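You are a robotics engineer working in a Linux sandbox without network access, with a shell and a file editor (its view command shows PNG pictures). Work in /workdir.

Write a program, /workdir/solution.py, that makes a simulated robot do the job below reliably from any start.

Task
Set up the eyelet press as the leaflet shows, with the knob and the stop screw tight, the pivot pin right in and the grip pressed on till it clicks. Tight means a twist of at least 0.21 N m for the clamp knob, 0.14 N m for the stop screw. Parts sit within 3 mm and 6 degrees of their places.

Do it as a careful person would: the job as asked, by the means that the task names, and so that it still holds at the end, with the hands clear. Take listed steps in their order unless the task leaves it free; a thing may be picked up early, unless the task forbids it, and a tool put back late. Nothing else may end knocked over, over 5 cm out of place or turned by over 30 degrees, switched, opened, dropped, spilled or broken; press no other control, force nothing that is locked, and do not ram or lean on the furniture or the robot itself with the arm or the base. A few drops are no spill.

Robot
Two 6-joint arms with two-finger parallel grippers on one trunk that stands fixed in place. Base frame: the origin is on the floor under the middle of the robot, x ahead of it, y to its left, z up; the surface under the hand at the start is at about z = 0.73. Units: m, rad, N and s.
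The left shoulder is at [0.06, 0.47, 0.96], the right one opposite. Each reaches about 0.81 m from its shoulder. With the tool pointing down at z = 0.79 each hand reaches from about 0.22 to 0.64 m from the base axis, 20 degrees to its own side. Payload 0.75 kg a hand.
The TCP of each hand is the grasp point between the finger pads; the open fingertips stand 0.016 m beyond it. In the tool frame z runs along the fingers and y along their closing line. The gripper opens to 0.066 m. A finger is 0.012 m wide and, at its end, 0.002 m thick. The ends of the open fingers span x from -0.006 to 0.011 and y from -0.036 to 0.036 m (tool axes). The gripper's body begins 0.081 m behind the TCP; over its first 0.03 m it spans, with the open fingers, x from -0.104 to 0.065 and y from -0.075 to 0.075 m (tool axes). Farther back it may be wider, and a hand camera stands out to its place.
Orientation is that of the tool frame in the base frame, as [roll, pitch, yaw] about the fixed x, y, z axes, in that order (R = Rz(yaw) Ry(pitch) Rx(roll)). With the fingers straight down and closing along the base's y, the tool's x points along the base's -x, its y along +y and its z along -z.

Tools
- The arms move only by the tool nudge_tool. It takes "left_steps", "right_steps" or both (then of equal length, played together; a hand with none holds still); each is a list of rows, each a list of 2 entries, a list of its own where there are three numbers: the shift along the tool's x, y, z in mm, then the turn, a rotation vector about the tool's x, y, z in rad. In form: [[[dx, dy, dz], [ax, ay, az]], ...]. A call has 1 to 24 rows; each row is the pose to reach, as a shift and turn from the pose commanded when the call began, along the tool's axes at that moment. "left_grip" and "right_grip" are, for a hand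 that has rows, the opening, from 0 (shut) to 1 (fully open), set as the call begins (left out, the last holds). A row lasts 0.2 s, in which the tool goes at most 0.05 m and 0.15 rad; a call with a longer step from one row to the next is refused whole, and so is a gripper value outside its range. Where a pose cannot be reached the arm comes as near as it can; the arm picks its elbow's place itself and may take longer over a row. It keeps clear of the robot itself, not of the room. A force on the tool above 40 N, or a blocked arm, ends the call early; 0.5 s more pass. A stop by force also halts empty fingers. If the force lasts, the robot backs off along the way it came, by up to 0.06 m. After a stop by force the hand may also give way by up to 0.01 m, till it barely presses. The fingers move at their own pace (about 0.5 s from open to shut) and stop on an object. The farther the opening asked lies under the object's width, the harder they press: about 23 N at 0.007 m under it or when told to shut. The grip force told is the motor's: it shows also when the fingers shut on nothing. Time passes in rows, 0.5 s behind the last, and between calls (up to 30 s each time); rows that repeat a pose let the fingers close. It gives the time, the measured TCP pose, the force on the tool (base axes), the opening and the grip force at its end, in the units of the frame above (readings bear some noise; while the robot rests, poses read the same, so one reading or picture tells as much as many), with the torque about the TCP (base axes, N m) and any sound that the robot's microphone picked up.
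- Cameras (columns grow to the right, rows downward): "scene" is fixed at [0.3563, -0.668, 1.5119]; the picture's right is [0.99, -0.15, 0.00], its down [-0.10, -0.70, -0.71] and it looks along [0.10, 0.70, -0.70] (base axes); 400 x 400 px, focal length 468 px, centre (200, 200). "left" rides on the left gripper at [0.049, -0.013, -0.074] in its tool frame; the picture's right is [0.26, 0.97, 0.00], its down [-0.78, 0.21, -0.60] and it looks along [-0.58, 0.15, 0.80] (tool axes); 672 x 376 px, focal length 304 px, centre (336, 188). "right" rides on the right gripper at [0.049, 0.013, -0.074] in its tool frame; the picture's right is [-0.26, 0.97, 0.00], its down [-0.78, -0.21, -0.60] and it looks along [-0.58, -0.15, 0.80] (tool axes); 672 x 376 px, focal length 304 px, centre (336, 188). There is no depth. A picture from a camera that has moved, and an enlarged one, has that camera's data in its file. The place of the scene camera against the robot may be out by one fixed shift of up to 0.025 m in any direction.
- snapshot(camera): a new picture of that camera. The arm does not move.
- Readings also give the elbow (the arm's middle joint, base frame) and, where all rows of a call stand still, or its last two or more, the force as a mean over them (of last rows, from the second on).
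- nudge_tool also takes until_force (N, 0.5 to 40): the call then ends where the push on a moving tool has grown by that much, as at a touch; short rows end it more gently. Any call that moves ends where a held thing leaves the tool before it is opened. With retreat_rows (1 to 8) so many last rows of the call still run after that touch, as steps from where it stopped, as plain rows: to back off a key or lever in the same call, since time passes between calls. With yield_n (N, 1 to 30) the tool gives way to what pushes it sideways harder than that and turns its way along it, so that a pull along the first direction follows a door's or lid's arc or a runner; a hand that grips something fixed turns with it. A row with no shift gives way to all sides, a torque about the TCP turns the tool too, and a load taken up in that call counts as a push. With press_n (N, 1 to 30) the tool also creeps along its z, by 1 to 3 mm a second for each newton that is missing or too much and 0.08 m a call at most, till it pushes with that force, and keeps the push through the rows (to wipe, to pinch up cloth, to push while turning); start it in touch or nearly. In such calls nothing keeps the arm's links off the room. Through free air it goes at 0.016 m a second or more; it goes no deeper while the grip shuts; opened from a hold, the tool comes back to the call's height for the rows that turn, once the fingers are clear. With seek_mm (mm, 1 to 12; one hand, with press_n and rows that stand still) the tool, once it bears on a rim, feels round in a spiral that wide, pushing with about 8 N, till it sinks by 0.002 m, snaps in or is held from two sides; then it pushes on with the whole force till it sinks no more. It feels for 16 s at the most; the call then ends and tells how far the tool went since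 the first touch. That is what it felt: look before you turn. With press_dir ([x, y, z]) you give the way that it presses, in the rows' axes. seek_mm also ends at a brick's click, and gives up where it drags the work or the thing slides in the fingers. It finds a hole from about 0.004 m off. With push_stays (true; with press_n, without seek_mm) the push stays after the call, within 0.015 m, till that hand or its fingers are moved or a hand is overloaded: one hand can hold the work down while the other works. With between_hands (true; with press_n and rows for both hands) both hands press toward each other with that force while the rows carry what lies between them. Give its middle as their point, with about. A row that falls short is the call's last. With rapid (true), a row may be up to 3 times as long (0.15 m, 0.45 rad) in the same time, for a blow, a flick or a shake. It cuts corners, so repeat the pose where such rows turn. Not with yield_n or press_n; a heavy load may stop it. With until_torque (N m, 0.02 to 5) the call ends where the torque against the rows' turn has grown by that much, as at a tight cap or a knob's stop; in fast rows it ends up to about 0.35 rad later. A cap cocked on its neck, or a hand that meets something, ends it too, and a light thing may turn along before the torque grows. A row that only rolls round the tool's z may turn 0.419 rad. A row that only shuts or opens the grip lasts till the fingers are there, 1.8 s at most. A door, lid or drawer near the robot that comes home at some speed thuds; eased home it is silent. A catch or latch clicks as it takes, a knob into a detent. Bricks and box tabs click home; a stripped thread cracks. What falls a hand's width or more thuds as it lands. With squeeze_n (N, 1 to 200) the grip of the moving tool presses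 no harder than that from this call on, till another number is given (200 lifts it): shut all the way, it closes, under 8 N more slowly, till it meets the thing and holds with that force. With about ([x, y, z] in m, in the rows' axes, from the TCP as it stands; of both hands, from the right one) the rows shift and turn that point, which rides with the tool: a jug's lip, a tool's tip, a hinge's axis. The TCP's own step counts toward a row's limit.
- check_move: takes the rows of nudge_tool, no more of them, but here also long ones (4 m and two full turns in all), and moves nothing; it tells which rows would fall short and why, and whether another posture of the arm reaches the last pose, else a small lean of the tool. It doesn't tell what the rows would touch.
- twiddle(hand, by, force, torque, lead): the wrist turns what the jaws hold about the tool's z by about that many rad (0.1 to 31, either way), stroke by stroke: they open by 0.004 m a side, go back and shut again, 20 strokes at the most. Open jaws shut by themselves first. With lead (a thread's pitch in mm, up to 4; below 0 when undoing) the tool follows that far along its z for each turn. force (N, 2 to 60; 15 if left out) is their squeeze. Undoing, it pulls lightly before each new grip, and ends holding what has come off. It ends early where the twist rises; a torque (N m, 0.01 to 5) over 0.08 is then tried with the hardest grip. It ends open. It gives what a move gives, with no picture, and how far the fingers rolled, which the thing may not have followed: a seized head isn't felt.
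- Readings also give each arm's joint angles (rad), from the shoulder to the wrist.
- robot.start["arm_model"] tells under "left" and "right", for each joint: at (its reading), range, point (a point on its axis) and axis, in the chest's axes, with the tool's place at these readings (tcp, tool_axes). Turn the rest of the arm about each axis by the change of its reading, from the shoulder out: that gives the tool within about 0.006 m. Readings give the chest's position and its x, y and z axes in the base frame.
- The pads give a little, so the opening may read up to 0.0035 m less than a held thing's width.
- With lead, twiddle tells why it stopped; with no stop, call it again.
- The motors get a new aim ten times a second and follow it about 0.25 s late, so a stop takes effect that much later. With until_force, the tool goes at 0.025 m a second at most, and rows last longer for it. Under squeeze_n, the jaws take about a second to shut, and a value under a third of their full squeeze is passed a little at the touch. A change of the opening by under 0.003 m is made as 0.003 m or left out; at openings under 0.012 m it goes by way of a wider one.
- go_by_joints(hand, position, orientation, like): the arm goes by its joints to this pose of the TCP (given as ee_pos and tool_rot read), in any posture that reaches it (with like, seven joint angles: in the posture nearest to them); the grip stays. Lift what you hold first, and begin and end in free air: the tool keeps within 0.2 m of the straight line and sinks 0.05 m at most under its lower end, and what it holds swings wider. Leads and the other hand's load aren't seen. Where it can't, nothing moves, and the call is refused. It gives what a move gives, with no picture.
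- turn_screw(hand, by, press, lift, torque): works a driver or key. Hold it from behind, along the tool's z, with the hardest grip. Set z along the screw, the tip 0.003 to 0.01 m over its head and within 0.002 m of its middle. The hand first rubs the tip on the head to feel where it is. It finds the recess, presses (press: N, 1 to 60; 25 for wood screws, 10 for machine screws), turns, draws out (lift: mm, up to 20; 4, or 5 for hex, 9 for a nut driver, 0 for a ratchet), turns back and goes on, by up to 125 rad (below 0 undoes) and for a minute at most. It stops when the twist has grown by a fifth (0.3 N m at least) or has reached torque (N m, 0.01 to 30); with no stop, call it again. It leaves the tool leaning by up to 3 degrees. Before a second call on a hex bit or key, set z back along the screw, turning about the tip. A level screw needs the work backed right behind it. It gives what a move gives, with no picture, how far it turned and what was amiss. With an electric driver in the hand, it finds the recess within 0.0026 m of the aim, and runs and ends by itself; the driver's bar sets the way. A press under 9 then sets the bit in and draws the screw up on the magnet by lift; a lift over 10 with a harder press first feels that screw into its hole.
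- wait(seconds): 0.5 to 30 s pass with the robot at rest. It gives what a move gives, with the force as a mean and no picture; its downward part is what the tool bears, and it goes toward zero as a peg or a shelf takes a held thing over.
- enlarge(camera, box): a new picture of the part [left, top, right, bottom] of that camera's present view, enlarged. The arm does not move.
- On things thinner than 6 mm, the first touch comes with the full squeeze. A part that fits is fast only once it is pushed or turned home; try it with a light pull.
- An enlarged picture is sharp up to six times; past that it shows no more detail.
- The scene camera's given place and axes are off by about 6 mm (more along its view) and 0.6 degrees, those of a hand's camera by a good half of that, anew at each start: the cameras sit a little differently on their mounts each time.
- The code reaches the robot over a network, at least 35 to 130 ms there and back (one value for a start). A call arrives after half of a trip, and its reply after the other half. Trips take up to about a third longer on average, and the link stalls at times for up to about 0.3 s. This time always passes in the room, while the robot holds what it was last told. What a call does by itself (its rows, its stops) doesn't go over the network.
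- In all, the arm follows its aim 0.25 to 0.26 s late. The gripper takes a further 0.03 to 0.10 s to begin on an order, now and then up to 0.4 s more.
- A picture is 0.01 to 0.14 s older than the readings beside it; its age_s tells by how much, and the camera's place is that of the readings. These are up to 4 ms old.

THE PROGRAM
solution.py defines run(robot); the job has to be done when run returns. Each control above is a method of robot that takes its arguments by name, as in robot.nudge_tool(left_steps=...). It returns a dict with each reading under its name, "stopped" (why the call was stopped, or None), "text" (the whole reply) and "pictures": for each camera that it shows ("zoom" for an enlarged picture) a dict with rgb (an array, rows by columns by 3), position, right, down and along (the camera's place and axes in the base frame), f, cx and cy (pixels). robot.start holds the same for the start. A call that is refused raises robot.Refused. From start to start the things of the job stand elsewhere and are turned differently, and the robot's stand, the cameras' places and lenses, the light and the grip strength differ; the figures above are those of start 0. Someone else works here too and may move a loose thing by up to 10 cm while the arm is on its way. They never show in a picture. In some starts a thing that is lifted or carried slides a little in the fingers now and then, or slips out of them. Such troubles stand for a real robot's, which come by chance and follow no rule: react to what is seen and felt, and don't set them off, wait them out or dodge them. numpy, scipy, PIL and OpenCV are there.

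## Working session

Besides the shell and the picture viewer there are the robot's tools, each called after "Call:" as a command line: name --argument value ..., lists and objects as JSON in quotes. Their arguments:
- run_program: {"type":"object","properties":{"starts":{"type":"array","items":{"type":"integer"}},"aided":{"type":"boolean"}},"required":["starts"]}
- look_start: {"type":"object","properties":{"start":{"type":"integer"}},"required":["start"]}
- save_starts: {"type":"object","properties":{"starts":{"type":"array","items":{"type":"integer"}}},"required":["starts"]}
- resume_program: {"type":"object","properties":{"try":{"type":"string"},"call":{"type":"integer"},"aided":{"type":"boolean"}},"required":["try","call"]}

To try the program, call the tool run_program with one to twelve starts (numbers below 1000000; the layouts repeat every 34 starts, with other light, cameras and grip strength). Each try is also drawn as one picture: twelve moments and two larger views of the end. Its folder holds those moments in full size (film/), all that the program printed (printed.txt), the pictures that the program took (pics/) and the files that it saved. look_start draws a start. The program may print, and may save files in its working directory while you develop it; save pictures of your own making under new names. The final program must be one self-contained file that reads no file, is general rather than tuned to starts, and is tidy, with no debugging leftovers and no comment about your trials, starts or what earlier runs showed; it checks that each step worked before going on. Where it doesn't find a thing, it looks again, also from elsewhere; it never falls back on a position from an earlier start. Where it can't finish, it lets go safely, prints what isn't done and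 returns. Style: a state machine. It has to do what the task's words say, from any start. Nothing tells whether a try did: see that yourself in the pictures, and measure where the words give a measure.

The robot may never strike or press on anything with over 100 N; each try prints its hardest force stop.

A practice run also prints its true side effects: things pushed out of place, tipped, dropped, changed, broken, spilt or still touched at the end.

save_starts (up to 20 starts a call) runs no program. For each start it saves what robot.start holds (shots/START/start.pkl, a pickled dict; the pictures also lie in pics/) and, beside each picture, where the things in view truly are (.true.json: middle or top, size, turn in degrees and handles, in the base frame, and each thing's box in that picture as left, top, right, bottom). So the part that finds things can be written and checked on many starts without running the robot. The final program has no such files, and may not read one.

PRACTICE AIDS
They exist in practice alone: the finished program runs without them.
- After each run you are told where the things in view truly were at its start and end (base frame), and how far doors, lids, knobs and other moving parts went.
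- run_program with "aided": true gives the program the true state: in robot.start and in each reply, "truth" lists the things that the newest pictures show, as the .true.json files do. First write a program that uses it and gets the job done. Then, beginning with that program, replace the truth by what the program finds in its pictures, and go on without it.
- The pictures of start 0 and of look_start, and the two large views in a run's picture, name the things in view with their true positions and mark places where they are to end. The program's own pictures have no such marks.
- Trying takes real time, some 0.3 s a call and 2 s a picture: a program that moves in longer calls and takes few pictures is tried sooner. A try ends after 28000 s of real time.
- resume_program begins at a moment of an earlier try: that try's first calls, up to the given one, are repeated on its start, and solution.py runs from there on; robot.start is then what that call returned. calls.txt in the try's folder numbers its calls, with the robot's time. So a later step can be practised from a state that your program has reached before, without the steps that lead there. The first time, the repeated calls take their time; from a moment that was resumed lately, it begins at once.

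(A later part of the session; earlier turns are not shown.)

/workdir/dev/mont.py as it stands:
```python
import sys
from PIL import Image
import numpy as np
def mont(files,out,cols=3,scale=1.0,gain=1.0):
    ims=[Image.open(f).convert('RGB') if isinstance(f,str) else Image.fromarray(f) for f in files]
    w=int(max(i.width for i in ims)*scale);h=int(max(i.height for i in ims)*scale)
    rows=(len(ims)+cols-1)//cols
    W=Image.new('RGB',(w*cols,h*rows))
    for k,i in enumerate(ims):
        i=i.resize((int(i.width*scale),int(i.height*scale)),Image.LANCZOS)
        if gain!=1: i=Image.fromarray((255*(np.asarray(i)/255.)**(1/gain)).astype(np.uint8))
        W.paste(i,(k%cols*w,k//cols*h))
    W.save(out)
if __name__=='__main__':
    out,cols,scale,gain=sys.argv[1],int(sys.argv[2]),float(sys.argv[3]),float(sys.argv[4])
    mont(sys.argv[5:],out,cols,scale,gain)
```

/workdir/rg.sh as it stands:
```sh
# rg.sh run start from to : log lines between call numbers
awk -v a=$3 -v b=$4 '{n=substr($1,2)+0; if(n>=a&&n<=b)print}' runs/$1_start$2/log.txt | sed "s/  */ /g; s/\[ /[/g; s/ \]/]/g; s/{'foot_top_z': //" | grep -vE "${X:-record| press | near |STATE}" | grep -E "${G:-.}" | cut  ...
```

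View /workdir/pics/m1.png

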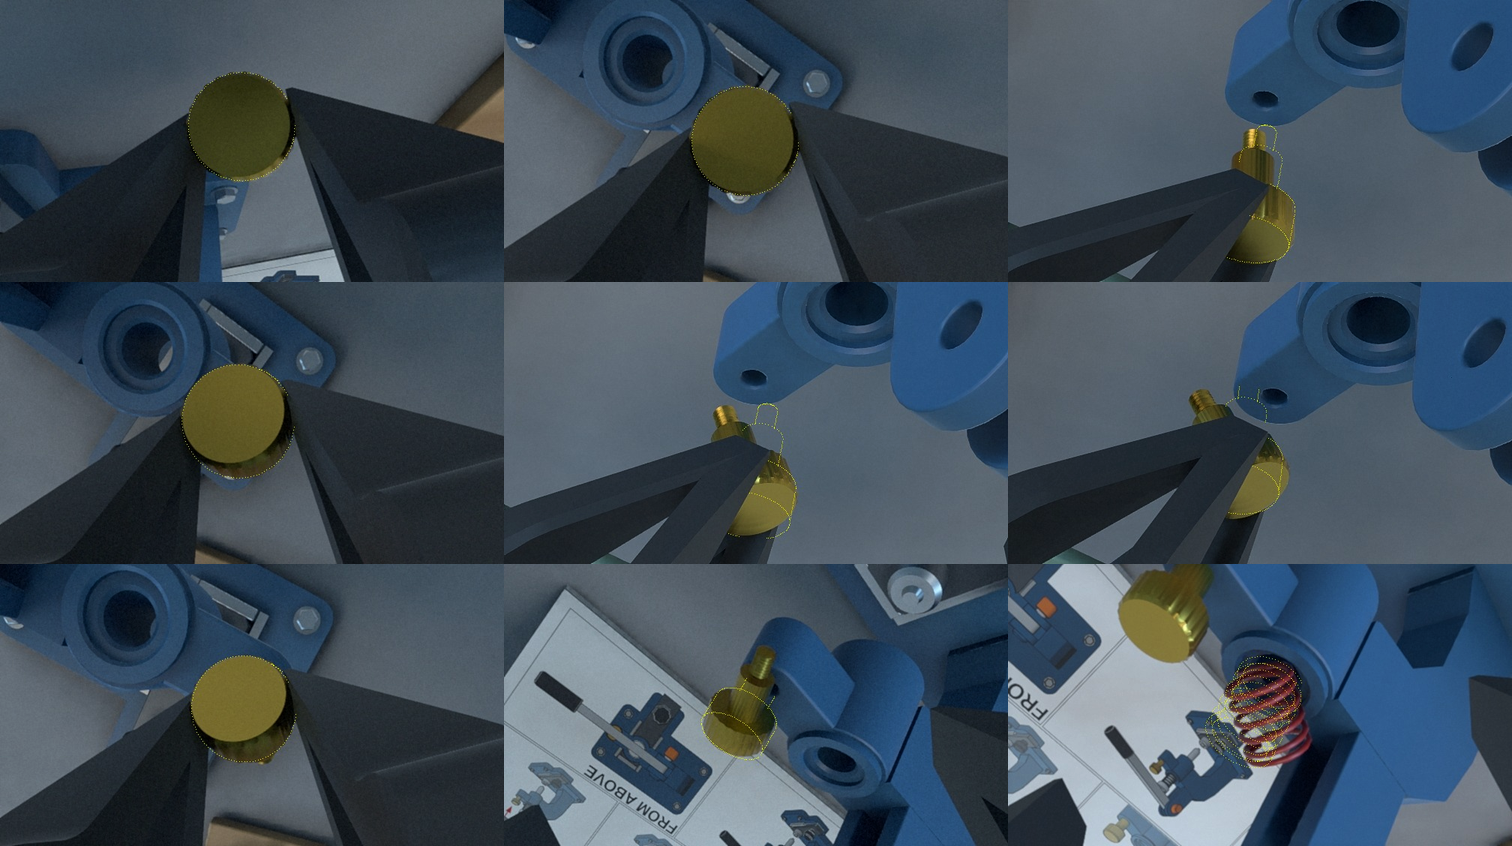

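```bash
cd /workdir && sed -n 1,50p src/h_find.py; sed -n 60,200p src/h_find.py
```

```text
# ----------------------------------------------------------- finding things

# How each thing may rest: the tilt of its z from the vertical, its turns about that z, and the step of heading to try.
RESTS = {"rack": [(0, (0,), 5)], "rest": [(0, (0,), 5)], "spring": [(0, (0,), 45), (90, (0, 90, 180, 270), 15)],
         "screw": [(90, (0,), 12), (180, (0,), 360), (70, (0,), 15)], "shoe": [(0, (0,), 7.5)],
         "knob": [(90, (0, 22), 12), (180, (0, 15, 30), 360), (69, (0,), 15)], "pin": [(85, (0,), 12), (180, (0,), 360)],
         "grip": [(90, (0,), 10), (0, (0,), 360)], "ram": [(86, (0,), 7.5), (180, (0,), 360)], "lever": [(90, (0, 90), 5)],
         "die": [(0, (0,), 360), (157, (0,), 45), (90, (0,), 20), (62, (0,), 20), (28, (0,), 45)]}
SPINS = {"spring": (0, 90, 180, 270), "knob": (0, 15, 30)}
TOPS = {"rack": 0.012, "rest": 0.012, "shoe": 0.01, "press": 0.014}
LEVEL = np.array([[0, 0, 1.0], [0, -1, 0], [1, 0, 0]])
STOWED = {"ram": ("rack", pose(None, (-0.028, 0.0625, 0.012))), "lever": ("rest", pose(LEVEL, (-0.088, 0.04, 0.032))),
          "pin": ("rest", pose(rot(-EZ * 90 * DEG) @ LEVEL, (-0.06, -0.01, 0.025))),
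          "grip": ("rest", pose(LEVEL, (0.013, -0.03, 0.029)))}
# The least and most brightness, redness and yellowness of each thing.
STEEL, BLACK = ((-0.9, 0.9), (-0.22, 0.25), (-0.22, 0.4)), ((-3, -0.1), (-0.25, 0.2), (-0.25, 0.25))
WOOD = ((-0.9, 0.7), (0.12, 0.5), (0.15, 0.6))
TINTS = {"rack": WOOD, "rest": WOOD, "shoe": ((-3, 0.2),) + BLACK[1:], "die": STEEL, "knob": BLACK, "ram": STEEL,
         "screw": ((-2, 1), (0.05, 0.6), (0.55, 3)), "spring": ((-2, 0.6), (0.3, 3), (-0.4, 0.35)),
         "pin": ((-2, 1), (0.5, 3), (0.4, 3)), "grip": BLACK, "lever": STEEL}


def tints(rgb, neutral):
    """Brightness, redness and yellowness of pixels, as logarithms against the bench's colour."""
    r, g, b = np.moveaxis(np.log((np.asarray(rgb, np.float32) + 6) / (neutral + 6)), -1, 0)
    return (r + g + b) / 3, r - g, g - b


def bench_colour(view):
    """The commonest pale colour in the upper, free part of a picture."""
    pixels = cv2.resize(view.rgb[:200], None, fx=0.125, fy=0.125, interpolation=cv2.INTER_AREA).reshape(-1, 3)
    level, red, yellow = tints(pixels, np.array([90, 98, 108], np.float32))
    place = np.c_[level * 0.25, red, yellow]
    crowd = np.exp(-cdist(place, place, "sqeuclidean") / 0.004).sum(1)
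    return pixels[(crowd * np.exp(-(red ** 2 + yellow ** 2) / 0.05 - np.minimum(level + 0.5, 0) ** 2 / 0.1)).argmax()].astype(np.float32)


def darker(view):
    """Mask of the pixels that are darker than their surroundings."""
    grey = cv2.blur(view.rgb[..., 1], (3, 3))
    return grey < 0.84 * cv2.medianBlur(np.where(view.fingers(), np.uint8(np.median(grey[:150])), grey), 81)


def blobs(mask, least, close=3):
    """Centre and area of each patch of a mask, the largest first."""
    mask = cv2.morphologyEx(mask.astype(np.uint8), cv2.MORPH_CLOSE, np.ones((close, close), np.uint8))
    _, _, stats, centres = cv2.connectedComponentsWithStats(mask)
    return sorted(((c, s[4]) for c, s in zip(centres[1:], stats[1:]) if s[4] >= least), key=lambda b: -b[1])
def on_workplace(P):
    """Which points, in the press's frame, lie on the stretch of bench that belongs to this job."""
    return (P[..., 0] > -0.31) & (P[..., 0] < 0.19) & (P[..., 1] > -0.37) & (P[..., 1] < 0.5)


def best_of(scored, n):
    return [item[1] for item in sorted(scored, key=lambda item: -item[0])[:n]]


def lowest(name, T):
    return apply(T, np.vstack(SHAPES[name].pieces))[:, 2].min()


def middle(name, T):
    return apply(T, SHAPES[name].middle)


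def laid(name, R, spot):
    """The pose of a thing that is turned by R and rests on the bench with its middle over a spot."""
    T = pose(R, np.r_[spot[:2], 0] - R @ SHAPES[name].middle)
    return shifted(T, EZ * (BENCH_Z - lowest(name, T)))


def rest_turns(name):
    return [rot(EZ * yaw * DEG) @ rot(EY * tilt * DEG) @ rot(EZ * spin * DEG)
            for tilt, spins, step in RESTS[name] for spin in spins for yaw in np.arange(0, 360, step)]


def tinted(name, rgb, neutral):
    """Mask of the pixels that have a thing's colour."""
    return np.all([(t > low) & (t < high) for t, (low, high) in zip(tints(rgb, neutral), TINTS[name])], axis=0)


def colour_share(name, T, view, neutral):
    """The share of a thing's place in a picture that has its colour."""
    inside = view.cover([(SHAPES[name], T)]) & ~view.fingers()
    return float(tinted(name, view.rgb[inside], neutral).mean()) if inside.any() else 0.0


def merit(fit):
    return fit.support * min(1, fit.count / 120) ** 0.5


def looseness(name, T, shift, height, tilt):
    """What is known of a resting thing's pose; its heading is freer than its tilt, and coils and flutes may lie any way."""
    cover = np.linalg.inv(spread((shift, shift, height), (tilt, tilt, max(tilt, 0.12))))
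    spin = np.r_[0, 0, 0, T[:3, 2]] * (0.6 if name in SPINS else 0)
    return np.linalg.inv(cover + np.outer(spin, spin))


def floor_under(point, others):
    """The height of the bench, or of the flat top that lies on it, under a point."""
    tops = {SHAPES[name]: top for name, top in TOPS.items()}
    return BENCH_Z + max([0] + [tops[shape] + TOPS["press"] * (T[2, 3] > BENCH_Z + 0.009) for shape, T in others
                                if shape in tops and shape.distance(apply(inv(T), [[*point[:2], T[2, 3] + 0.005]]))[0] < 0.001])


def varied(name, poses):
    """The first three poses, and the next five that are turned unlike all before them."""
    chosen, axis = poses[:3], 0 if name in ("shoe",) + BOARDS else 2
    for T in poses[3:]:
        if all(T[:3, axis] @ other[:3, axis] < math.cos(32 * DEG) for other in chosen):
            chosen.append(T)
    return chosen[:8]


def recognise(name, view, uv, reach, others, hints=()):
    """The best fit of a thing that rests, any way up or as hinted, within reach (m) of where a pixel points."""
    shape, spot = SHAPES[name], view.on_level(uv, BENCH_Z + 0.015)
    rough = view.crop(spot, shape.radius + reach + 0.01, np.clip(42 / shape.radius, 600, 2200))
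    pixels = int(reach * rough.f / rough.project(spot)[1])
    guesses, fits = [], []
    for R in rest_turns(name):
        T = laid(name, R, spot)
        score, shift, _ = rough.slide(shape, T, pixels, [o for o in others if o[0] not in map(SHAPES.get, TOPS)], 1.6, 100)
        centre = middle(name, T)
        aim = rough.project(centre)[0] + shift
        height = centre[2] + floor_under(rough.on_level(aim, centre[2] + 0.008), others) - BENCH_Z
        guesses.append((score, shifted(T, rough.on_level(aim, height) - centre)))
    starts = [slid(rough, shape, T, pixels, others, 1.6)[1] for T in hints] + varied(name, best_of(guesses, len(guesses)))
    for k, G in enumerate(starts):
        if k > 3 and merit(best_of(fits, 1)[0]) > 0.65:
            break
        for height, tilt, favour in ((0.0005, 0.006, 1.15), (0.006, 0.002 / shape.radius, 1))[:1 if name in BOARDS else 2]:
            prior = looseness(name, G, 0.012, height, tilt)
            T = fit_edges(shape, G, [rough], prior, others, (4, 3, 2, 1.2), most=200).T
            fit = fit_edges(shape, T, [view], prior, others, (3, 2), G, 400)
            fit = fit_edges(shape, fit.T, [view], looseness(name, G, 0.004, 0.002, 0.0006 / shape.radius), others, (1.6, 1.3), most=400)
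            fits.append((merit(fit) * fit.count ** 0.1 * favour, fit))
    return best_of(fits, 1)[0]


def oddities(view, known, press):
    """Pixels round which a picture shows edges of all directions that no known thing explains, the clearest first."""
    small = [(shape, T) for shape, T in known if shape not in (SHAPES["rack"], SHAPES["rest"], SHAPES["press"], SHAPES["shoe"])]
    explained = (view.fingers(5) | view.cover(small, 3)).astype(np.uint8)
    for shape, T in known:
        if len(shape.P):
            for u, v in np.rint(view.project(apply(T, shape.P[view.samples(shape, T, most=3000)]))[0]).astype(int):
                cv2.circle(explained, (u, v), 3, 1, -1)
    maps = np.array([cv2.GaussianBlur(m * m * (1 - explained), (0, 0), 6) for m in view.maps()])
    odd = np.sqrt(maps[:4] * maps[4:]).sum(0)
    v, u = np.nonzero((odd >= cv2.dilate(odd, np.ones((19, 19), np.uint8))) & (odd > 0.012))
    uv = np.c_[u, v][np.argsort(-odd[v, u])].astype(float)
    spots = view.on_level(uv, BENCH_Z + 0.015)
    return uv[on_workplace(apply(inv(press), spots)) & (np.linalg.norm(spots - view.T[:3, 3], axis=1) < 0.52)]


def leaflet_pose(views, press):
    """Where the leaflet stands: its foot is the longest straight step from the bench to something paler behind the press."""
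    x, y = np.meshgrid(np.arange(0.05, 0.28, 0.002), np.arange(-0.4, 0.4, 0.01), indexing="ij")
    P, total, seen = apply(press, np.c_[x.ravel(), y.ravel(), np.zeros(x.size)]), np.zeros(x.shape), np.zeros(x.shape)
    for view in views:
        free, level = view.open_to(P, [(SHAPES["press"], press)], 0.003), np.full(len(P), np.nan)
        u, v = np.rint(view.project(P[free])[0]).astype(int).T
        level[free] = np.log(view.rgb[v, u, 2] + 6.0)
        step = level.reshape(x.shape)[4:] - level.reshape(x.shape)[:-4]
        total[2:-2] += np.nan_to_num(np.clip(step, -0.25, 0.25))
        seen[2:-2] += np.isfinite(step)
    steps, options = total / (seen + 0.3), []
    for yaw in np.arange(-20, 21) * DEG:
        rows = np.clip(np.arange(len(x))[:, None] - np.rint(y * math.tan(yaw) / 0.002).astype(int), 0, len(x) - 1)
        score = cv2.blur(np.take_along_axis(steps, rows, 0), (43, 1), borderType=cv2.BORDER_CONSTANT) - 0.3 * x - 0.005 * np.abs(y)
        k = score.argmax()
        options.append((score.flat[k], pose(rot(EZ * yaw), (x.flat[k], y.flat[k], 0))))
    note("leaflet", max(o[0] for o in options), best_of(options, 1)[0][:3, 3] / MM, heading(best_of(options, 1)[0][:3, 0]) / DEG)
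    return press @ best_of(options, 1)[0]


def loosened(info, shift, turn):
    """What is left of the knowledge of a pose when so much doubt is added."""
    return np.linalg.inv(np.linalg.inv(info + spread(0.1, 1.0)) + np.linalg.inv(spread(shift, turn)))


def fused(new, old):
    """Two fits of one thing made into one, or the new one alone where they disagree."""
    difference = np.concatenate(gap(new.T, old.T))
    step = np.linalg.solve(new.info + old.info, old.info @ difference)
    if step @ new.info @ difference > 60:
        return new
    return Fit(nudged(new.T, step), new.info + old.info, new.support, new.count)
```

```bash
cd /workdir && sed -n 215,335p src/i_sight.py
```

```text
        want = np.exp(-0.5 * (np.linalg.norm((cells - centre)[:, :2], axis=1) / spread_by) ** 2)
        near = np.exp(-0.5 * (cdist(cells, cells) / 0.07) ** 2).astype(np.float32)
        while True:
            k = (near @ want).argmax()
            hand = nearer_hand(cells[k] + self.rng.uniform(-0.04, 0.04))
            self.park(OTHER[hand])
            away = unit((cells[k] - self.calibration.press[:3, 3]) * (1, 1, 0))
            want *= 1 - 0.3 * near[k]
            if self.visit(hand, cells[k], 0.34, EZ + 0.2 * away + self.rng.normal(size=3) * 0.15, without=SHAPES):
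                view = self.look(hand)
                close = np.linalg.norm(cells - view.T[:3, 3], axis=1) < 0.47
                want[close & view.open_to(cells, self.screens(hand, self.things) + [STAND], 0.004)] *= 0.15
                yield hand, view

    def record(self, name, fit):
        """Keeps a sight of a resting thing, joined with the last one and set down on what it lies on."""
        fit = Fit(fit.T, loosened(fit.info, 0.0003, 0.004), fit.support, fit.count)
        if name in self.things and name in self.certainty:
            fit = fused(fit, Fit(self.things[name], loosened(self.certainty[name], 0.001, 0.008)))
        T, centre = fit.T, middle(name, fit.T)
        for axis in T[:3, :3].T[::-1][:3 if name in ("shoe", "lever") + BOARDS else 1]:
            square = EZ * np.sign(axis[2]) if abs(axis[2]) > 0.7 else unit(axis * (1, 1, 0))
            turn = swing(axis, square)
            if norm(turn) < (8 * DEG if abs(axis[2]) > 0.7 and name != "lever" else 2 * DEG):
                T = turned(T, turn, centre)
                if abs(axis[2]) > 0.7:
                    break
        fall = floor_under(centre, self.obstacles([name])) - lowest(name, T)
        cover = np.linalg.inv(fit.info)
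        if abs(fall) > 0.002 + min(2 * math.sqrt(cover[2, 2]), 0.004) and name not in BOARDS:
            fall = max(BENCH_Z - lowest(name, T), 0)
        T = shifted(T, cover[:3, 2] / (cover[2, 2] + 0.0002 ** 2) * fall)
        note("record", name, merit(fit), middle(name, T) / MM, T[:3, 2], fall / MM)
        self.things[name], self.certainty[name] = T, fit.info

    def credit(self, hand, name, fit, view):
        """The merit of a fit, less where things do not usually lie.

        It has none if it is of the wrong colour, is inside another thing, or would do as well farther along some straight edges.
        """
        centre, low, others = middle(name, fit.T), lowest(name, fit.T), self.obstacles((name,) + ZONES)
        share = colour_share(name, fit.T, view, self.neutral[hand])
        clash = name not in BOARDS and any(shape.distance(apply(inv(T), [centre]))[0] < 0 for shape, T in others
                                           if shape not in map(SHAPES.get, BOARDS))
        aloft = min(abs(low - BENCH_Z), abs(low - floor_under(centre, others))) > 0.0045 and name not in BOARDS + tuple(STOWED)
        beyond = any(SHAPES[zone].distance(apply(inv(self.things[zone]), [centre]))[0] < 0 for zone in ("backdrop", "leaflet"))
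        note("try", name, merit(fit), fit.count, share, clash, aloft, beyond, centre / MM, (low - BENCH_Z) / MM)
        if name in ("ram", "lever"):
            along = [shifted(fit.T, fit.T[:3, 2] * SHAPES[name].radius * d) for d in (-0.4, 0.4)]
            rivals = [fit_edges(SHAPES[name], T, [view], spread(0.0003, 0.003), others, (1.3,)) for T in along]
            clash |= max(rival.support for rival in rivals) > 0.9 * fit.support
        if clash or share < (0.2 if name == "pin" else 0.4) or not -0.016 < low - BENCH_Z < 0.045:
            return 0.0
        return merit(fit) - 0.08 * aloft - 0.08 * beyond - 0.03 * (name == "die")

    def leads(self, hand, view, name):
        """Pixels of a picture where something that is not yet known might be that thing."""
        press, found = self.calibration.press, []
        if TINTS[name] is not STEEL:
            known = self.screens(hand, () if name in BOARDS else BOARDS + ("press",))
            mask = tinted(name, cv2.blur(view.rgb, (3, 3)), self.neutral[hand]) & ~view.fingers() & ~view.cover(known, 2)
            mask &= darker(view) if name in ("knob", "grip", "shoe") else True
            area = (SHAPES[name].radius * view.f / (view.T[2, 3] - BENCH_Z)) ** 2
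            found = [uv for uv, size in blobs(mask, 0.12 * area, 5) if size < 6 * area]
        if TINTS[name] is STEEL or name in ("shoe", "knob"):
            found += list(oddities(view, self.screens(hand), press)[:5])
        spots = [view.on_level(uv, BENCH_Z + 0.015) for uv in found]
        return [spot for spot in spots if on_workplace(apply(inv(press), spot)) and norm(spot - view.T[:3, 3]) < 0.55][:7]

    def scan(self, hand, view, names):
        """Searches a picture for things, enlarging the small ones; gives (name, fit) pairs, the likeliest first."""
        others, enlarged, found = self.screens(hand), [], []
        for name in names:
            radius = SHAPES[name].radius
            for spot in self.leads(hand, view, name):
                if sum(norm(spot - place) < 0.015 for tried, place in self.dead_ends if tried == name) > 1:
                    continue
                close = view if radius > 0.03 else next((v for place, v in enlarged if norm(place - spot) < 0.01), None)
                if close is None:
                    close = self.look(hand, spot, 0.045)
                    enlarged.append((spot, close))
                fit = recognise(name, close, close.project(spot)[0], min(radius, 0.09), others)
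                show(name + "_try", close, [(SHAPES[name], fit.T)], others)
                credit = self.credit(hand, name, fit, close)
                if credit > 0.4:
                    found.append((credit, (name, fit)))
                if credit > 0.6:
                    break
                self.dead_ends.append((name, spot))
        return best_of(found, 12)

    def confirm(self, name, fit):
        """Goes to where a thing seemed to be and recognises it afresh."""
        shape, spot = SHAPES[name], middle(name, fit.T)
        hand = nearer_hand(spot)
        self.park(OTHER[hand])
        for _ in range(2):
            side = EZ + (0.3 if name in BOARDS else 0.7) * unit((SHOULDER[hand] - spot) * (1, 1, 0))
            if not self.visit(hand, spot, 0.2 + 1.4 * shape.radius, side, without=BOARDS + ("shoe",)):
                return False
            view, others = self.look(hand, spot, shape.radius * 1.3 + 0.02), self.screens(hand)
            rivals = [n for n in next((kin for kin in (BOARDS, ("die", "knob")) if name in kin), [name]) if n not in self.things]
            fits = {n: recognise(n, view, view.project(spot)[0], 0.012 + shape.radius * 0.6, others, [fit.T] * (n == name))
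                    for n in rivals}
            credit, name = max((self.credit(hand, n, fits[n], view), n) for n in rivals)
            fit, spot = fits[name], middle(name, fits[name].T)
            show(name + "_conf", view, [(SHAPES[name], fit.T)], others)
            if credit < 0.43:
                return False
            outline, before = apply(fit.T, SHAPES[name].P[::20]), self.screens(hand, BOARDS) * (name not in BOARDS)
            if credit > 0.54 and view.open_to(outline).mean() > 0.75 and view.open_to(outline, before).mean() > 0.6:
                self.record(name, fit)
                for part, (board, T) in STOWED.items():
                    if board == name:
                        self.things.setdefault(part, self.things[name] @ T)
                return True
        return False

    def survey(self, names, centre, spread_by, views=14):
        """Looks about the bench, first round a centre, until the things are found; gives those that were not."""
        self.dead_ends = []
```

```bash
cd /workdir && for d in runs/039_* runs/04[0-7]_*; do [ -f $d/log.txt ] && awk -v d=${d#runs/} '/STATE inserting spring/{f=1;s=""} f&&/ step /{s=$0} f&&/MOVED spring/{m=m $0} f&&/STATE checking spring/{print d, s, m; f=0; m=""}' $d/log.txt; done | sed 's/  */ /g' | cut -c1-130; grep -n "counterbore\|V(11\.\|V(12[0-9]" src/c_models.py | head; sed -n '/def withdraw/,/^$/p' src/*.py; sed -n '/class Stance/,/^def /p' src/j_hold.py
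```

```text
039_start12 [571] step -2 0 0.198 [0.26 0.39 0. ] 
039_start14 [533] step -2 0 0.45 [0.68 0.81 0. ] 
039_start18 [488] step -2 0 -0.234 [ 0.73 -0.08 -0. ] 
039_start19 [491] step -2 0 2.35 [0.02 0.57 0. ] 
039_start5 [751] step -2 0 0.338 [0.39 0.23 0. ] 
039_start7 [582] step -2 0 0.00578 [0.48 0.21 0. ] 
043_start15 [425] step -2 0 -0.469 [ 0.28 0.47 -0. ] 
043_start16 [462] step -2 0 -0.316 [ 0.07 -0.68 -0. ] 
043_start2 [631] step -2 0 0.259 [0.32 0.22 0. ] 
043_start5 [753] step -2 0 0.762 [ 0.25 -0.02 0. ] 
043_start6 [696] step -2 0 0.625 [0.57 0.27 0. ] 
043_start7 [520] step -2 0 0.472 [0.43 0.18 0. ] 
043_start8 [756] step -2 0 0.214 [0.67 0.69 0. ] 
047_start13 [460] step -2 0 0.314 [ 0.19 -0.55 0. ] 
047_start16 [468] step -2 0 -0.231 [ 0.01 -0.56 -0. ] 
047_start40 [658] step -2 0 0.0436 [0.25 0.18 0. ] 
047_start45 [622] step -2 0 0.323 [ 0.61 -0.55 0. ] 
047_start7 [531] step -2 0 0.9 [0.69 0.21 0. ] [533] MOVED spring by [ 1.54 8.92 -5. ] tilt 6 71 since 532
047_start8 [555] step -2 0 0.96 [ 0.24 -0.24 0. ] 
31:    deck, cw, neck, foot = V(120.05), V(14.97), V(12.58), V(46.94)
37:    guide, chin, ring, brim, seat = V(18.73), V(80.02), V(17.02), V(123.00), V(11.56)
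38:    s.lathe([(ring, deck), (ring, brim), (V(12.47), brim), (seat, V(121.92)), (seat, deck), (8, deck)])
74:    thick = [(end, V(2.01)), (-6, V(11.77)), (-26, V(20.57))]
115:    head = [(V(12.86), chin), (r, V(26.97)), (r, V(37.04)), (V(11.94), top)]
146:    return turned_shape([(V(3.00), 0), (shaft, V(7.94)), (shaft, chin)], [(r, chin), (r, V(108.27)), (V(11.48), 110)],
204:    top = V(11.58)
    def withdraw(self, hand):
        """Goes out of a tight spot in a straight line, as far as the arm can, with the fingers open unless they carry a part."""
        if hand in self.way_out:
            arm, (T, shift, opening) = self.arms[hand], self.way_out.pop(hand)
            if hand not in self.held and arm.told < opening:
                arm.relax()
                arm.grip(opening)
            left = norm(shift) - gap(T, arm.tool())[0] @ unit(shift)
            for length in np.arange(left, 0.004, -0.01):
                with contextlib.suppress(Trouble):
                    arm.line(shifted(arm.tool(), unit(shift) * length), pace=0.01, free=False)
                    return

class Stance:
    """The tool's pose T where a hand takes a part from a place or leaves it there."""

    def __init__(self, hand, hold, T, place, roll=0.0):
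        self.hand, self.hold, self.T, self.place, self.roll = hand, hold, T, place, roll
        self.q = inverse(hand, T)
        self.cost = strain(self.q, hold.slack) + (0 if place.seated else 8 * T[2, 1] ** 2) + 60 * roll ** 2
        self.checked, self.opening, self.back = False, OPEN, EZ

    def screwed(self, angle):
        """The stance after the part has been turned clockwise."""
        return Stance(self.hand, self.hold, turned(self.T, -EZ * angle, self.place.P[:3, 3]), self.place)

    def passage(self, space, shifts, width):
        """The worst cost met when the tool is shifted so."""
        worst, last, slack = 0.0, self.q, self.hold.slack
        for d in shifts:
            q = inverse(self.hand, shifted(self.T, d))
            if not comfortable(q, slack) or np.abs(q - last).max() > 0.8:
                return math.inf
            worst, last = max(worst, space.crowding(q, width, self.hold.least) + strain(q, slack) - strain(self.q, slack)), q
            if worst == math.inf:
                break
        return worst

    def check(self, space):
        """Adds the cost of nearby things, and settles how wide the fingers open and how the empty hand comes and goes."""
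        self.checked, space = True, copy.copy(space)
        space.rival = space.rival or self.place.rival
        extra, self.opening = min((space.crowding(self.q, self.hold.width + play, self.hold.least) + cost, self.hold.width + play)
                                  for play, cost in ((0.02, 0), (0.012, 0.5), (0.007, 2)))
        if extra < math.inf:
            ways = [(-self.T[:3, 2], 0), (unit(EZ - self.T[:3, 1] * self.T[2, 1]), 0.7)]
            coming, self.back = min(((self.passage(space, np.outer((0.012, 0.03, 0.06), way), self.opening) + cost, way)
                                     for way, cost in ways), key=lambda option: option[0])
            stops = [np.zeros(3)] + self.place.exits
            shifts = [d for a, b in zip(stops, stops[1:]) for d in np.linspace(a, b, int(norm(b - a) / 0.025) + 2)]
            extra += (coming + self.passage(space, shifts, self.hold.width)) / 2
            if self.place.turn:
                extra += self.screwed(self.place.turn).passage(space, stops[:1], self.opening) / 2
        self.cost += extra
        if self.place.seated:
            self.cost += max(self.cost - 5, 0)


def cheapest_chain(name, places, spaces, held=None):
```

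```bash
cd /workdir && n=$(grep -m1 "TROUBLE the right arm cannot" runs/047_start13/log.txt | sed 's/\[\([0-9]*\)\].*/\1/'); X="near| try|drift| press " W=130 bash rg.sh 047 13 $((n-42)) $((n+4)) | head -50; sed -n '/    def take/,/    def check_held/p' src/k_work.py
```

```text
[495] step 24.6 0 22.4 [-0.24 0.43 0.]
[496] step 15.7 0 15.4 [0.64 -0.08 0.]
[497] step 6.86 0 4.16 [-0.42 0.24 0.]
[498] step -2 0 -0.00614 [0.48 -0.44 -0.]
[498] STATE releasing ram
[501] STATE choosing ram
[501] STATE checking ram
[505] seated ram 0.783 342 [-0.58 0.16 0.2] [0.1 0.09 -0.] 0.428
[505] TRUE ram [-3.45 3.46 100.7] yaw 179.0 tilt 0 
[505] STATE choosing ram
[505] STATE fetching lever
[505] PLAN pin l c2.5+0.9 t20 | l c0.1+0.9 t25
[508] record pin 0.68 [399. -56.06 755.9] [-1. -0.08 0.] 0
[510] record pin 0.694 [398.82 -56.3 755.64] [-1. -0.08 0.] 0
[516] at part [0.86 -0.45 -0.76]
[517] gripped pin 16.6 28.3
[519] inspect pin 0.759 245 [0.01 -0.02 0.03] [-0.12 0.55 -0.34] 16.6
[519] STATE choosing lever
[519] STATE fetching lever
[519] PLAN lever r c2.9+0.7 t60 | r c1.1+0.7 t60
[525] record lever 0.902 [476.44 -106.56 762.95] [0.07 -1. -0.02] 0
[530] at part [0.24 0.77 -0.14]
[531] gripped lever 12 28.3
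[533] inspect lever 0.493 150 [-4.54 0.05 -2.52] [-0.4 -4.46 -0.23] 12
[533] STATE choosing lever
[533] STATE fetching lever
[533] PLAN lever r c1.9+0.0 t55
[533] STATE inserting lever
[537] inspect lever 0.672 207 [9.77 3.38 5.96] [-2.59 -95.36 -0.93] 12
[537] TROUBLE the right arm cannot follow a line 
[537] STATE recovering lever
[539] STATE choosing lever
[539] STATE unloading lever
    def take(self, name, stance):
        """Lifts a part; if it has to be taken again, another hold will be preferred."""
        stance.hold.cost += 1.5
        T = self.seize(name, stance)
        self.way_out[stance.hand] = (T, stance.place.exits[0], stance.opening)
        self.withdraw(stance.hand)
        self.check_held(stance.hand)

    def check_grip(self, hand):
        """Makes sure, by an arm's last readings, that neither hand has lost its part."""
        for holder, (name, _) in self.held.items():
            if self.arms[hand].reply[holder + "_grip_width"] < EMPTY:
                raise Trouble("the " + name + " has slipped out")

    def check_held(self, hand, view=None):
```

```bash
cd /workdir && X="near| try|drift| press " W=130 bash rg.sh 047 13 537 560 | head -14; d=runs/047_start13/dbg; rm -f pics/m*.png; python dev/mont.py pics/m1.png 2 0.8 0.8 $d/0525*lever* $d/0533*held* $d/0537*held* $(ls $d/*held_lever* | sed -n 3p); sed -n '1,/    def take/p' src/k_work.py
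```

```text
[537] inspect lever 0.672 207 [9.77 3.38 5.96] [-2.59 -95.36 -0.93] 12
[537] TROUBLE the right arm cannot follow a line 
[537] STATE recovering lever
[539] STATE choosing lever
[539] STATE unloading lever
[542] inspect lever 0.57 235 [2.01 0.15 -2.04] [0.08 -4.95 -0.3] 12
[542] TROUBLE the right arm cannot follow a line 
[542] STATE recovering lever
[544] STATE choosing lever
[544] STATE unloading lever
[547] inspect lever 0.601 206 [-8.46 -2.35 4.1] [0.64 -50.37 -2.9] 12
[547] TROUBLE the right arm cannot follow a line 
[547] STATE recovering lever
[549] STATE choosing lever


# ------------------------------------------------------------------ handling

LIFT = EZ * 0.035
# The lever stays in its place only once the pin is in, so the two hands fit them together.
MATES = {"lever": "pin", "pin": "lever"}
# The least twist that counts as tight, the threads' pitch, and how far above its seat a thread catches.
TWISTS, PITCH, THREAD = {"knob": 0.21, "screw": 0.14}, 0.001, 0.0061
# The tilts in which a part may be put down on the bench.
LAID = {"shoe": (0,), "die": (0, 62), "knob": (90, 180), "screw": (90, 180), "spring": (0, 90), "ram": (86,), "lever": (90,),
        "pin": (85, 180), "grip": (90,)}


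class Handler(Cell):
    """Takes parts up and puts them down."""

    def __init__(self, robot):
        super().__init__(robot)
        self.placed, self.trodden, self.last_seen, self.booked = set(), np.zeros((0, 2)), {}, {}
        self.brush, self.pickups = collections.Counter(), {}

    def holder(self, name):
        return next((hand for hand, (held, _) in self.held.items() if held == name), None)

    def frame(self, name):
        """The press's pose as it is implied by what a part goes into."""
        host, press = SEATS[name].host, self.calibration.press
        if host not in self.placed:
            return press
        return matched(host, self.things[host], press @ SEATS[host].T) @ inv(SEATS[host].T)

    def ground(self):
        """The edges of the stretch of bench on which things have been seen to stand."""
        corners = [apply(T, np.vstack(SHAPES[n].pieces)[::3])[:, :2] for n, T in self.things.items() if n in RESTS]
        corners += [self.trodden, apply(self.calibration.press, [(-0.2, -0.12, 0), (-0.2, 0.25, 0), (0.05, 0, 0)])[:, :2]]
        hull = ConvexHull(np.vstack(corners))
        self.trodden = hull.points[hull.vertices]
        return hull.equations

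    def stations(self, name, count, goal, drop):
        """Places where a part may be put down: at so many clear spots for each hand, and as many for both."""
        edges, shape = self.ground(), SHAPES[name]
        taken = self.obstacles([name])
        if name != "shoe" and "shoe" not in self.placed:
            taken.append((SHAPES["shoe"], shifted(SEATS["shoe"].before(self.calibration.press, 0.08), -EZ * 0.014)))

        def room(P):
            inside = -(P[:, :2] @ edges[:, :2].T + edges[:, 2]).max(1)
            return np.min([s.distance(apply(inv(T), P)) for s, T in taken] + [3 * inside + 0.06], axis=0)

        cells = np.array([(x, y, BENCH_Z + 0.005) for x in np.arange(0.28, 0.62, 0.01) for y in np.arange(-0.4, 0.45, 0.01)])
        tight = np.maximum(0.07 + shape.radius - room(cells), 0) ** 2 * 40 + np.maximum(0.33 - cells[:, 0], 0)
        tight += 2 * np.maximum(-0.15 - apply(inv(self.calibration.press), cells)[:, 0], 0)
        reach = [np.abs(np.linalg.norm((cells - SHOULDER[hand])[:, :2], axis=1) - 0.42) for hand in HANDS]
        turns = [rot(EZ * yaw * DEG) @ rot(EY * tilt * DEG) for tilt in LAID[name] + (100,) * (name == "die" and count > 1)
                 for yaw in range(0, 360, 30 if tilt % 180 or name == "shoe" else 360)]
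        places = []
        for far in (reach + [np.maximum(*reach)]) * count:
            spot = cells[(tight + far).argmin()]
            tight += 10 * (np.linalg.norm(cells - spot, axis=1) < 0.055)
            for R in turns:
                if room(apply(laid(name, R, spot), shape.P[::len(shape.P) // 60])).min() > 0.008:
                    places.append(Place(shifted(laid(name, R, spot), EZ * drop), [LIFT], goal=goal))
                    for roll in (-1, 1) * (name == "lever" and not goal):
                        places.append(Place(laid(name, R @ rot(EZ * roll * 90 * DEG), spot), [LIFT]))
                        tipped = shifted(laid(name, R @ rot(EZ * roll * 52 * DEG), spot), EZ * 0.005)
                        places.append(Place(tipped, [LIFT], slant=0.8, settles=places[-1]))
        return places

    def spaces(self, name, *without):
        """The free space of each hand that is at liberty to handle a part."""
        rival = self.steadying and self.body(self.steadying)
        return {hand: Space(hand, self.obstacles((name,) + without), OPEN, None, rival, self.brush[name])
                for hand in HANDS if self.held.get(hand, [name])[0] == name}

    def resting_place(self, name):
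        """Where a part lies. It leaves its seat the way it came, and near the press it is lifted no higher than need be."""
        T, seat, frame = self.things[name], SEATS[name], self.frame(name)
        way, d = frame[:3, :3] @ seat.way, gap(matched(name, T, frame @ seat.T), frame @ seat.T)[0]
        if -0.004 < d @ way < seat.rim and norm(np.cross(d, way)) < 0.004:
            return Place(T, [way * (d @ way - seat.entry)], slant=0.75)
        cramped = SHAPES["press"].distance(apply(inv(self.calibration.press), [middle(name, T)]))[0] < 0.03
        lift = EZ * 0.05 if name == "ram" else EZ * (0.022 if name == "knob" else 0.013) if cramped else LIFT
        return Place(T, [lift], slant=0.75, rolls=np.array([0, -8, 8, -15, 15] if name == "lever" else [0]) * DEG)

    def plan(self, name, aside=False, without=(), drop=0.0):
        """Stances that bring a part to its seat, or only out of the way; more places on the bench are tried as need be."""
        frame, seat = self.frame(name), SEATS[name]
        hand = self.holder(name)
        held = hand and (hand, Hold(squared(name, self.held[hand][1]), self.arms[hand].width + 0.001, planned=False))
        spaces = self.spaces(name, *without)
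        out, chain = frame[:3, :3] @ seat.way * (seat.release - seat.entry), []
        for count in (0, 1, 4):
            places = [] if held else [self.resting_place(name)]
            places += self.stations(name, count, aside, drop)
            if not aside:
                places.append(Place(seat.before(frame, seat.release), [out] + [out + EZ * 0.02] * (name == "shoe"), seat.hands,
                                    slant=2, seated=True, rival=self.booked.get(MATES.get(name)), turn=8 * DEG * (name == "screw")))
            if any(place.goal for place in places):
                cost, chain = cheapest_chain(name, places, spaces, held)
                if cost < (18, 36)[count > 0] - 8 * bool(held):
                    break
        if chain and name in MATES and not aside:
            last = chain[-1]
            self.booked[name] = body_balls(last.hand, last.q, last.opening)
        return chain

    def plan_past_others(self, name):
        """A part and its stances: this one, or first a loose one that lies on it, in its way in or in the hands' way."""
        seat, frame = SEATS[name], self.frame(name)
        loose = [other for other in SEATS if other in self.things and other != name and other not in self.placed]
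        swept = [(seat.before(frame, d), 0.004) for d in np.linspace(0, seat.entry, 4)]
        if name in self.things:
            swept += [(shifted(self.things[name], EZ * rise), 0.0015) for rise in (0.005, 0.015)]

        def clearance(other):
            P = apply(self.things[other], SHAPES[other].P[::9])
            return min(SHAPES[name].distance(apply(inv(T), P)).min() - margin for T, margin in swept)

        loose.sort(key=clearance)
        for other in itertools.takewhile(lambda other: clearance(other) < 0, loose):
            if chain := self.plan(other, aside=True):
                return other, chain
        own = self.plan(name)
        if not own or max(stance.cost for stance in own) > 12:
            near = [other for other in loose if clearance(other) < 0.09]
            for other in near:
                easier = self.plan(name, without=[other] if own else near)
                if easier and (not own or max(stance.cost for stance in easier) < 8) and (chain := self.plan(other, aside=True)):
                    return other, chain
        return name, own

    def make_room(self, name):
        """Lets the fingers brush what is near a part; a part that lies close to the assumed backdrop shows that it is farther off."""
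        self.brush[name] = min(self.brush[name] + 0.0015, 0.006)
        zone = self.things["backdrop"]
        if name in self.things and SHAPES["backdrop"].distance(apply(inv(zone), [middle(name, self.things[name])]))[0] < 0.05:
            self.things["backdrop"] = zone @ pose(None, (0.025, 0, -0.012))

    def aimed(self, name, stance):
        """The tool's pose for a stance, by the latest sight of the part, which has to agree with the plan."""
        T = matched(name, spun(self.things[name], stance.roll), stance.T @ stance.hold.G) @ inv(stance.hold.G)
        if norm(gap(T, stance.T)[0]) > 0.006 or norm(gap(T, stance.T)[1]) > 10 * DEG:
            raise Trouble("the " + name + " lies otherwise than was thought")
        return T

    def forget(self, name):
        self.last_seen[name] = self.things.pop(name)
        self.certainty.pop(name, None)

    def refresh(self, hand, name):
        """Looks closely at a resting part. If it is gone it is forgotten, and so is a board that has gone with it."""
        if self.sharpen(hand, name):
            return
        for board in [board for board in BOARDS if board in self.things]:
            under = [(SHAPES[board], self.things[board])]
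            load = [part for part in SEATS if part in self.things and floor_under(middle(part, self.things[part]), under) > BENCH_Z]
            if name in load and not self.sharpen(hand, board):
                for thing in set(load + [board]) - {name}:
                    self.forget(thing)
        self.forget(name)
        raise Trouble("the " + name + " is not where it was")

    def view_afresh(self, hand, name):
        if name == "lever" or not self.in_sight(hand, name):
            self.visit(hand, middle(name, self.things[name]), 0.17 + SHAPES[name].radius, without=[name])
        self.refresh(hand, name)

    def seize(self, name, stance):
        """Comes to a part in two stages, looking at each, and grips it; gives the tool's pose."""
        hand, arm, T = stance.hand, self.arms[stance.hand], stance.T
        self.park(OTHER[hand])
        self.withdraw(hand)
        arm.opening = OPEN
        if name == "lever":
            self.view_afresh(hand, name)
            self.aimed(name, stance)
        self.travel(hand, inverse(hand, shifted(T, stance.back * 0.06)))
        self.way_out[hand] = (T, stance.back * 0.06, stance.opening)
        for distance in (0.024, 0):
            if self.in_sight(hand, name):
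                self.refresh(hand, name)
            T = self.aimed(name, stance)
            arm.opening = stance.opening
            arm.line(shifted(T, stance.back * (distance + 0.002)))
        arm.settle(T, PINCH, (0.0015, 0.0015, 0.001))
        note("at part", (inv(T) @ arm.tool())[:3, 3] / MM)
        before = inv(arm.tool()) @ spun(self.things[name], stance.roll)
        arm.grip(0)
        note("gripped", name, arm.width / MM, arm.reply[hand + "_finger_force"])
        if abs(arm.width - stance.hold.width) > 0.005:
            raise Trouble("the fingers missed the " + name)
        self.held[hand] = (name, shifted(before, EY * (middle(name, stance.hold.G) - middle(name, before))[1]))
        self.pickups[name] = Stance(hand, stance.hold, T, Place(self.things.pop(name), stance.place.exits))
        self.pickups[name].opening, self.pickups[name].back = stance.opening, stance.back
        del self.way_out[hand]
        return T

    def take(self, name, stance):
```

View /workdir/pics/m1.png

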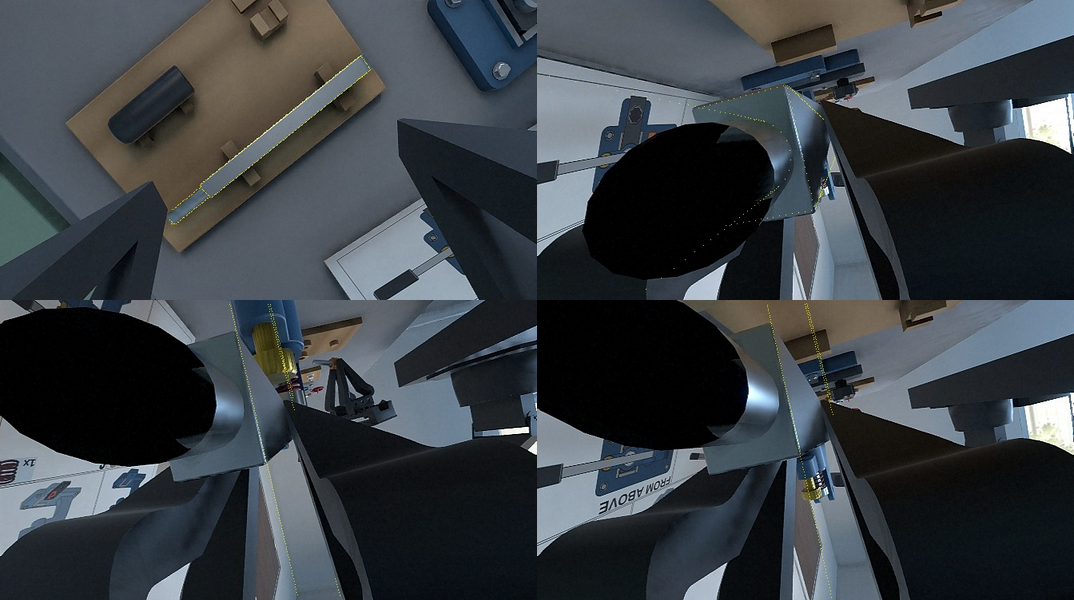

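```bash
cd /workdir && n=$(grep -m1 "TROUBLE the left arm was stopped" runs/047_start39/log.txt | sed 's/\[\([0-9]*\)\].*/\1/'); grep -E "PLAN|MOVED|TROUBLE" runs/047_start39/log.txt | sed 's/  */ /g' | cut -c1-150 | head -24;  X="near| try|drift| press |PLAN|STATE" W=230 bash rg.sh 047 39 $((n-14)) $((n+3)) | head -30
```

```text
[75] PLAN lever r c5.3+1.4 t25 | r c1.8+1.4 t20
[94] MOVED lever by [-0.84 0.54 -4. ] tilt 87 90 since 93
[97] PLAN shoe l c2.1+1.2 t10 | l c1.9+1.2 t10 | r c1.9+1.4 t30 | r c3.8+1.4 t30
[110] PLAN shoe l c3.4+0.0 t10 | r c1.9+1.4 t30 | r c3.8+1.4 t30
[119] PLAN shoe r c1.9+1.4 t30 | r c3.8+1.4 t30
[125] MOVED shoe by [-52.36 14.79 0. ] tilt 0 0 since 124
[126] TROUBLE the shoe lies otherwise than was thought 
[127] PLAN shoe r c3.4+2.9 t30 | r c3.8+2.9 t30
[135] MOVED shoe by [1.09 1.68 0. ] tilt 0 0 since 134
[137] PLAN shoe r c3.2+0.0 t29
[157] PLAN die r c4.2+2.0 t55 | r c10.0+2.0 t55
[167] PLAN die r c7.5+0.0 t58
[188] PLAN knob l c3.1+2.2 t10 | l c3.6+2.2 t80
[199] MOVED knob by [ 1.68 -1.09 0. ] tilt 90 90 since 198
[201] PLAN knob l c3.6+0.0 t80
[230] MOVED knob by [ 1.38 0.3 -6. ] tilt 0 0 since 229
[343] PLAN screw l c3.5+7.9 t18 | l c0.9+7.9 t10 | r c1.9+1.4 t40 | r c0.4+1.4 t50
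[350] MOVED screw by [ 1.68 -1.09 0. ] tilt 90 90 since 349
[352] PLAN screw l c1.4+0.0 t14 | r c1.9+1.4 t40 | r c0.4+1.4 t50
[354] TROUBLE the left arm was stopped: stopped in row 5 (left hand): the held thing left the tool; the commanded pose is now the measured one 
[388] TROUBLE the screw was not found 
[403] TROUBLE the screw is not in its seat 
[460] TROUBLE the screw was not found 
[475] TROUBLE the screw is not in its seat 
[343] seated shoe 0.832 206 [-0.97 0.39 -0.05] [-0.13 -0.09 0.] 0.698
[343] seated die 0.747 281 [0.11 0.07 0.72] [0.3 0.08 0.] 0.768
[343] TRUE die [-1.04 1.39 25.69] yaw 25 tilt 0 
[345] record screw 0.579 [312.78 239.05 752.66] [0.95 -0.32 -0.] -0.291
[347] record screw 0.615 [312.95 238.91 752.71] [0.95 -0.32 -0.] -0.525
[349] at part [-0.54 0.77 -0.34]
[350] MOVED screw by [1.68 -1.09 0.] tilt 90 90 since 349
[350] gripped screw 9.4 32.8
[352] inspect screw 0.707 167 [0.17 0.11 -1.45] [-0.04 3.76 -0.27] 9.4
[353] STOPPED nudge_tool stopped in row 5 (left hand): the held thing left the tool; the commanded pose is now the measured one
[354] TEXT ['heard: thud, thud']
[354] TROUBLE the left arm was stopped: stopped in row 5 (left hand): the held thing left the tool; the commanded pose is now the measured one 
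```

```bash
cd /workdir && sed -n '352,356p' runs/047_start39/calls.txt | cut -c1-400; X="zzz" G="try|visit|screw" W=130 bash rg.sh 047 39 354 388 | head -20; d=runs/047_start39/dbg; ls $d | awk -F_ '$1>=345 && $1<=388' | tr '\n' ' '; rm -f pics/m*.png; python dev/mont.py pics/m1.png 4 0.55 0.8 $d/0347* $d/0352*held* $(ls $d/* | awk -F/ '{split($4,a,"_"); if(a[1]>354&&a[1]<=388)print}' | head -10)
```

```text
352 991.6 s enlarge
353 996.5 s nudge_tool
354 997.2 s go_by_joints
355 998.0 s nudge_tool
356 1002.9 s nudge_tool
[354] STATE recovering screw
[355] STATE choosing screw
[355] STATE searching screw
[357] try screw 0.506 190 0.00554 False False False [364.44 202.84 752.18] 11.4
[359] try screw 0.369 248 0.00736 False True False [322.48 258.17 765.93] 25.8
[388] TROUBLE the screw was not found 
[388] STATE recovering screw
[388] STATE choosing screw
[388] STATE checking screw
0345_082_sharp_screw.jpg 0347_083_sharp_screw.jpg 0352_084_held_screw.jpg 0357_085_screw_conf.jpg 0359_086_screw_conf.jpg 0361_087_survey.jpg 0363_088_survey.jpg 0365_089_survey.jpg 0367_090_survey.jpg 0369_091_survey.jpg 0371_092_survey.jpg 0374_093_survey.jpg 0376_094_survey.jpg 0378_095_survey.jpg 0380_096_survey.jpg 0382_097_survey.jpg 0384_098_survey.jpg 0386_099_survey.jpg 0388_100_survey.jpg 
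```

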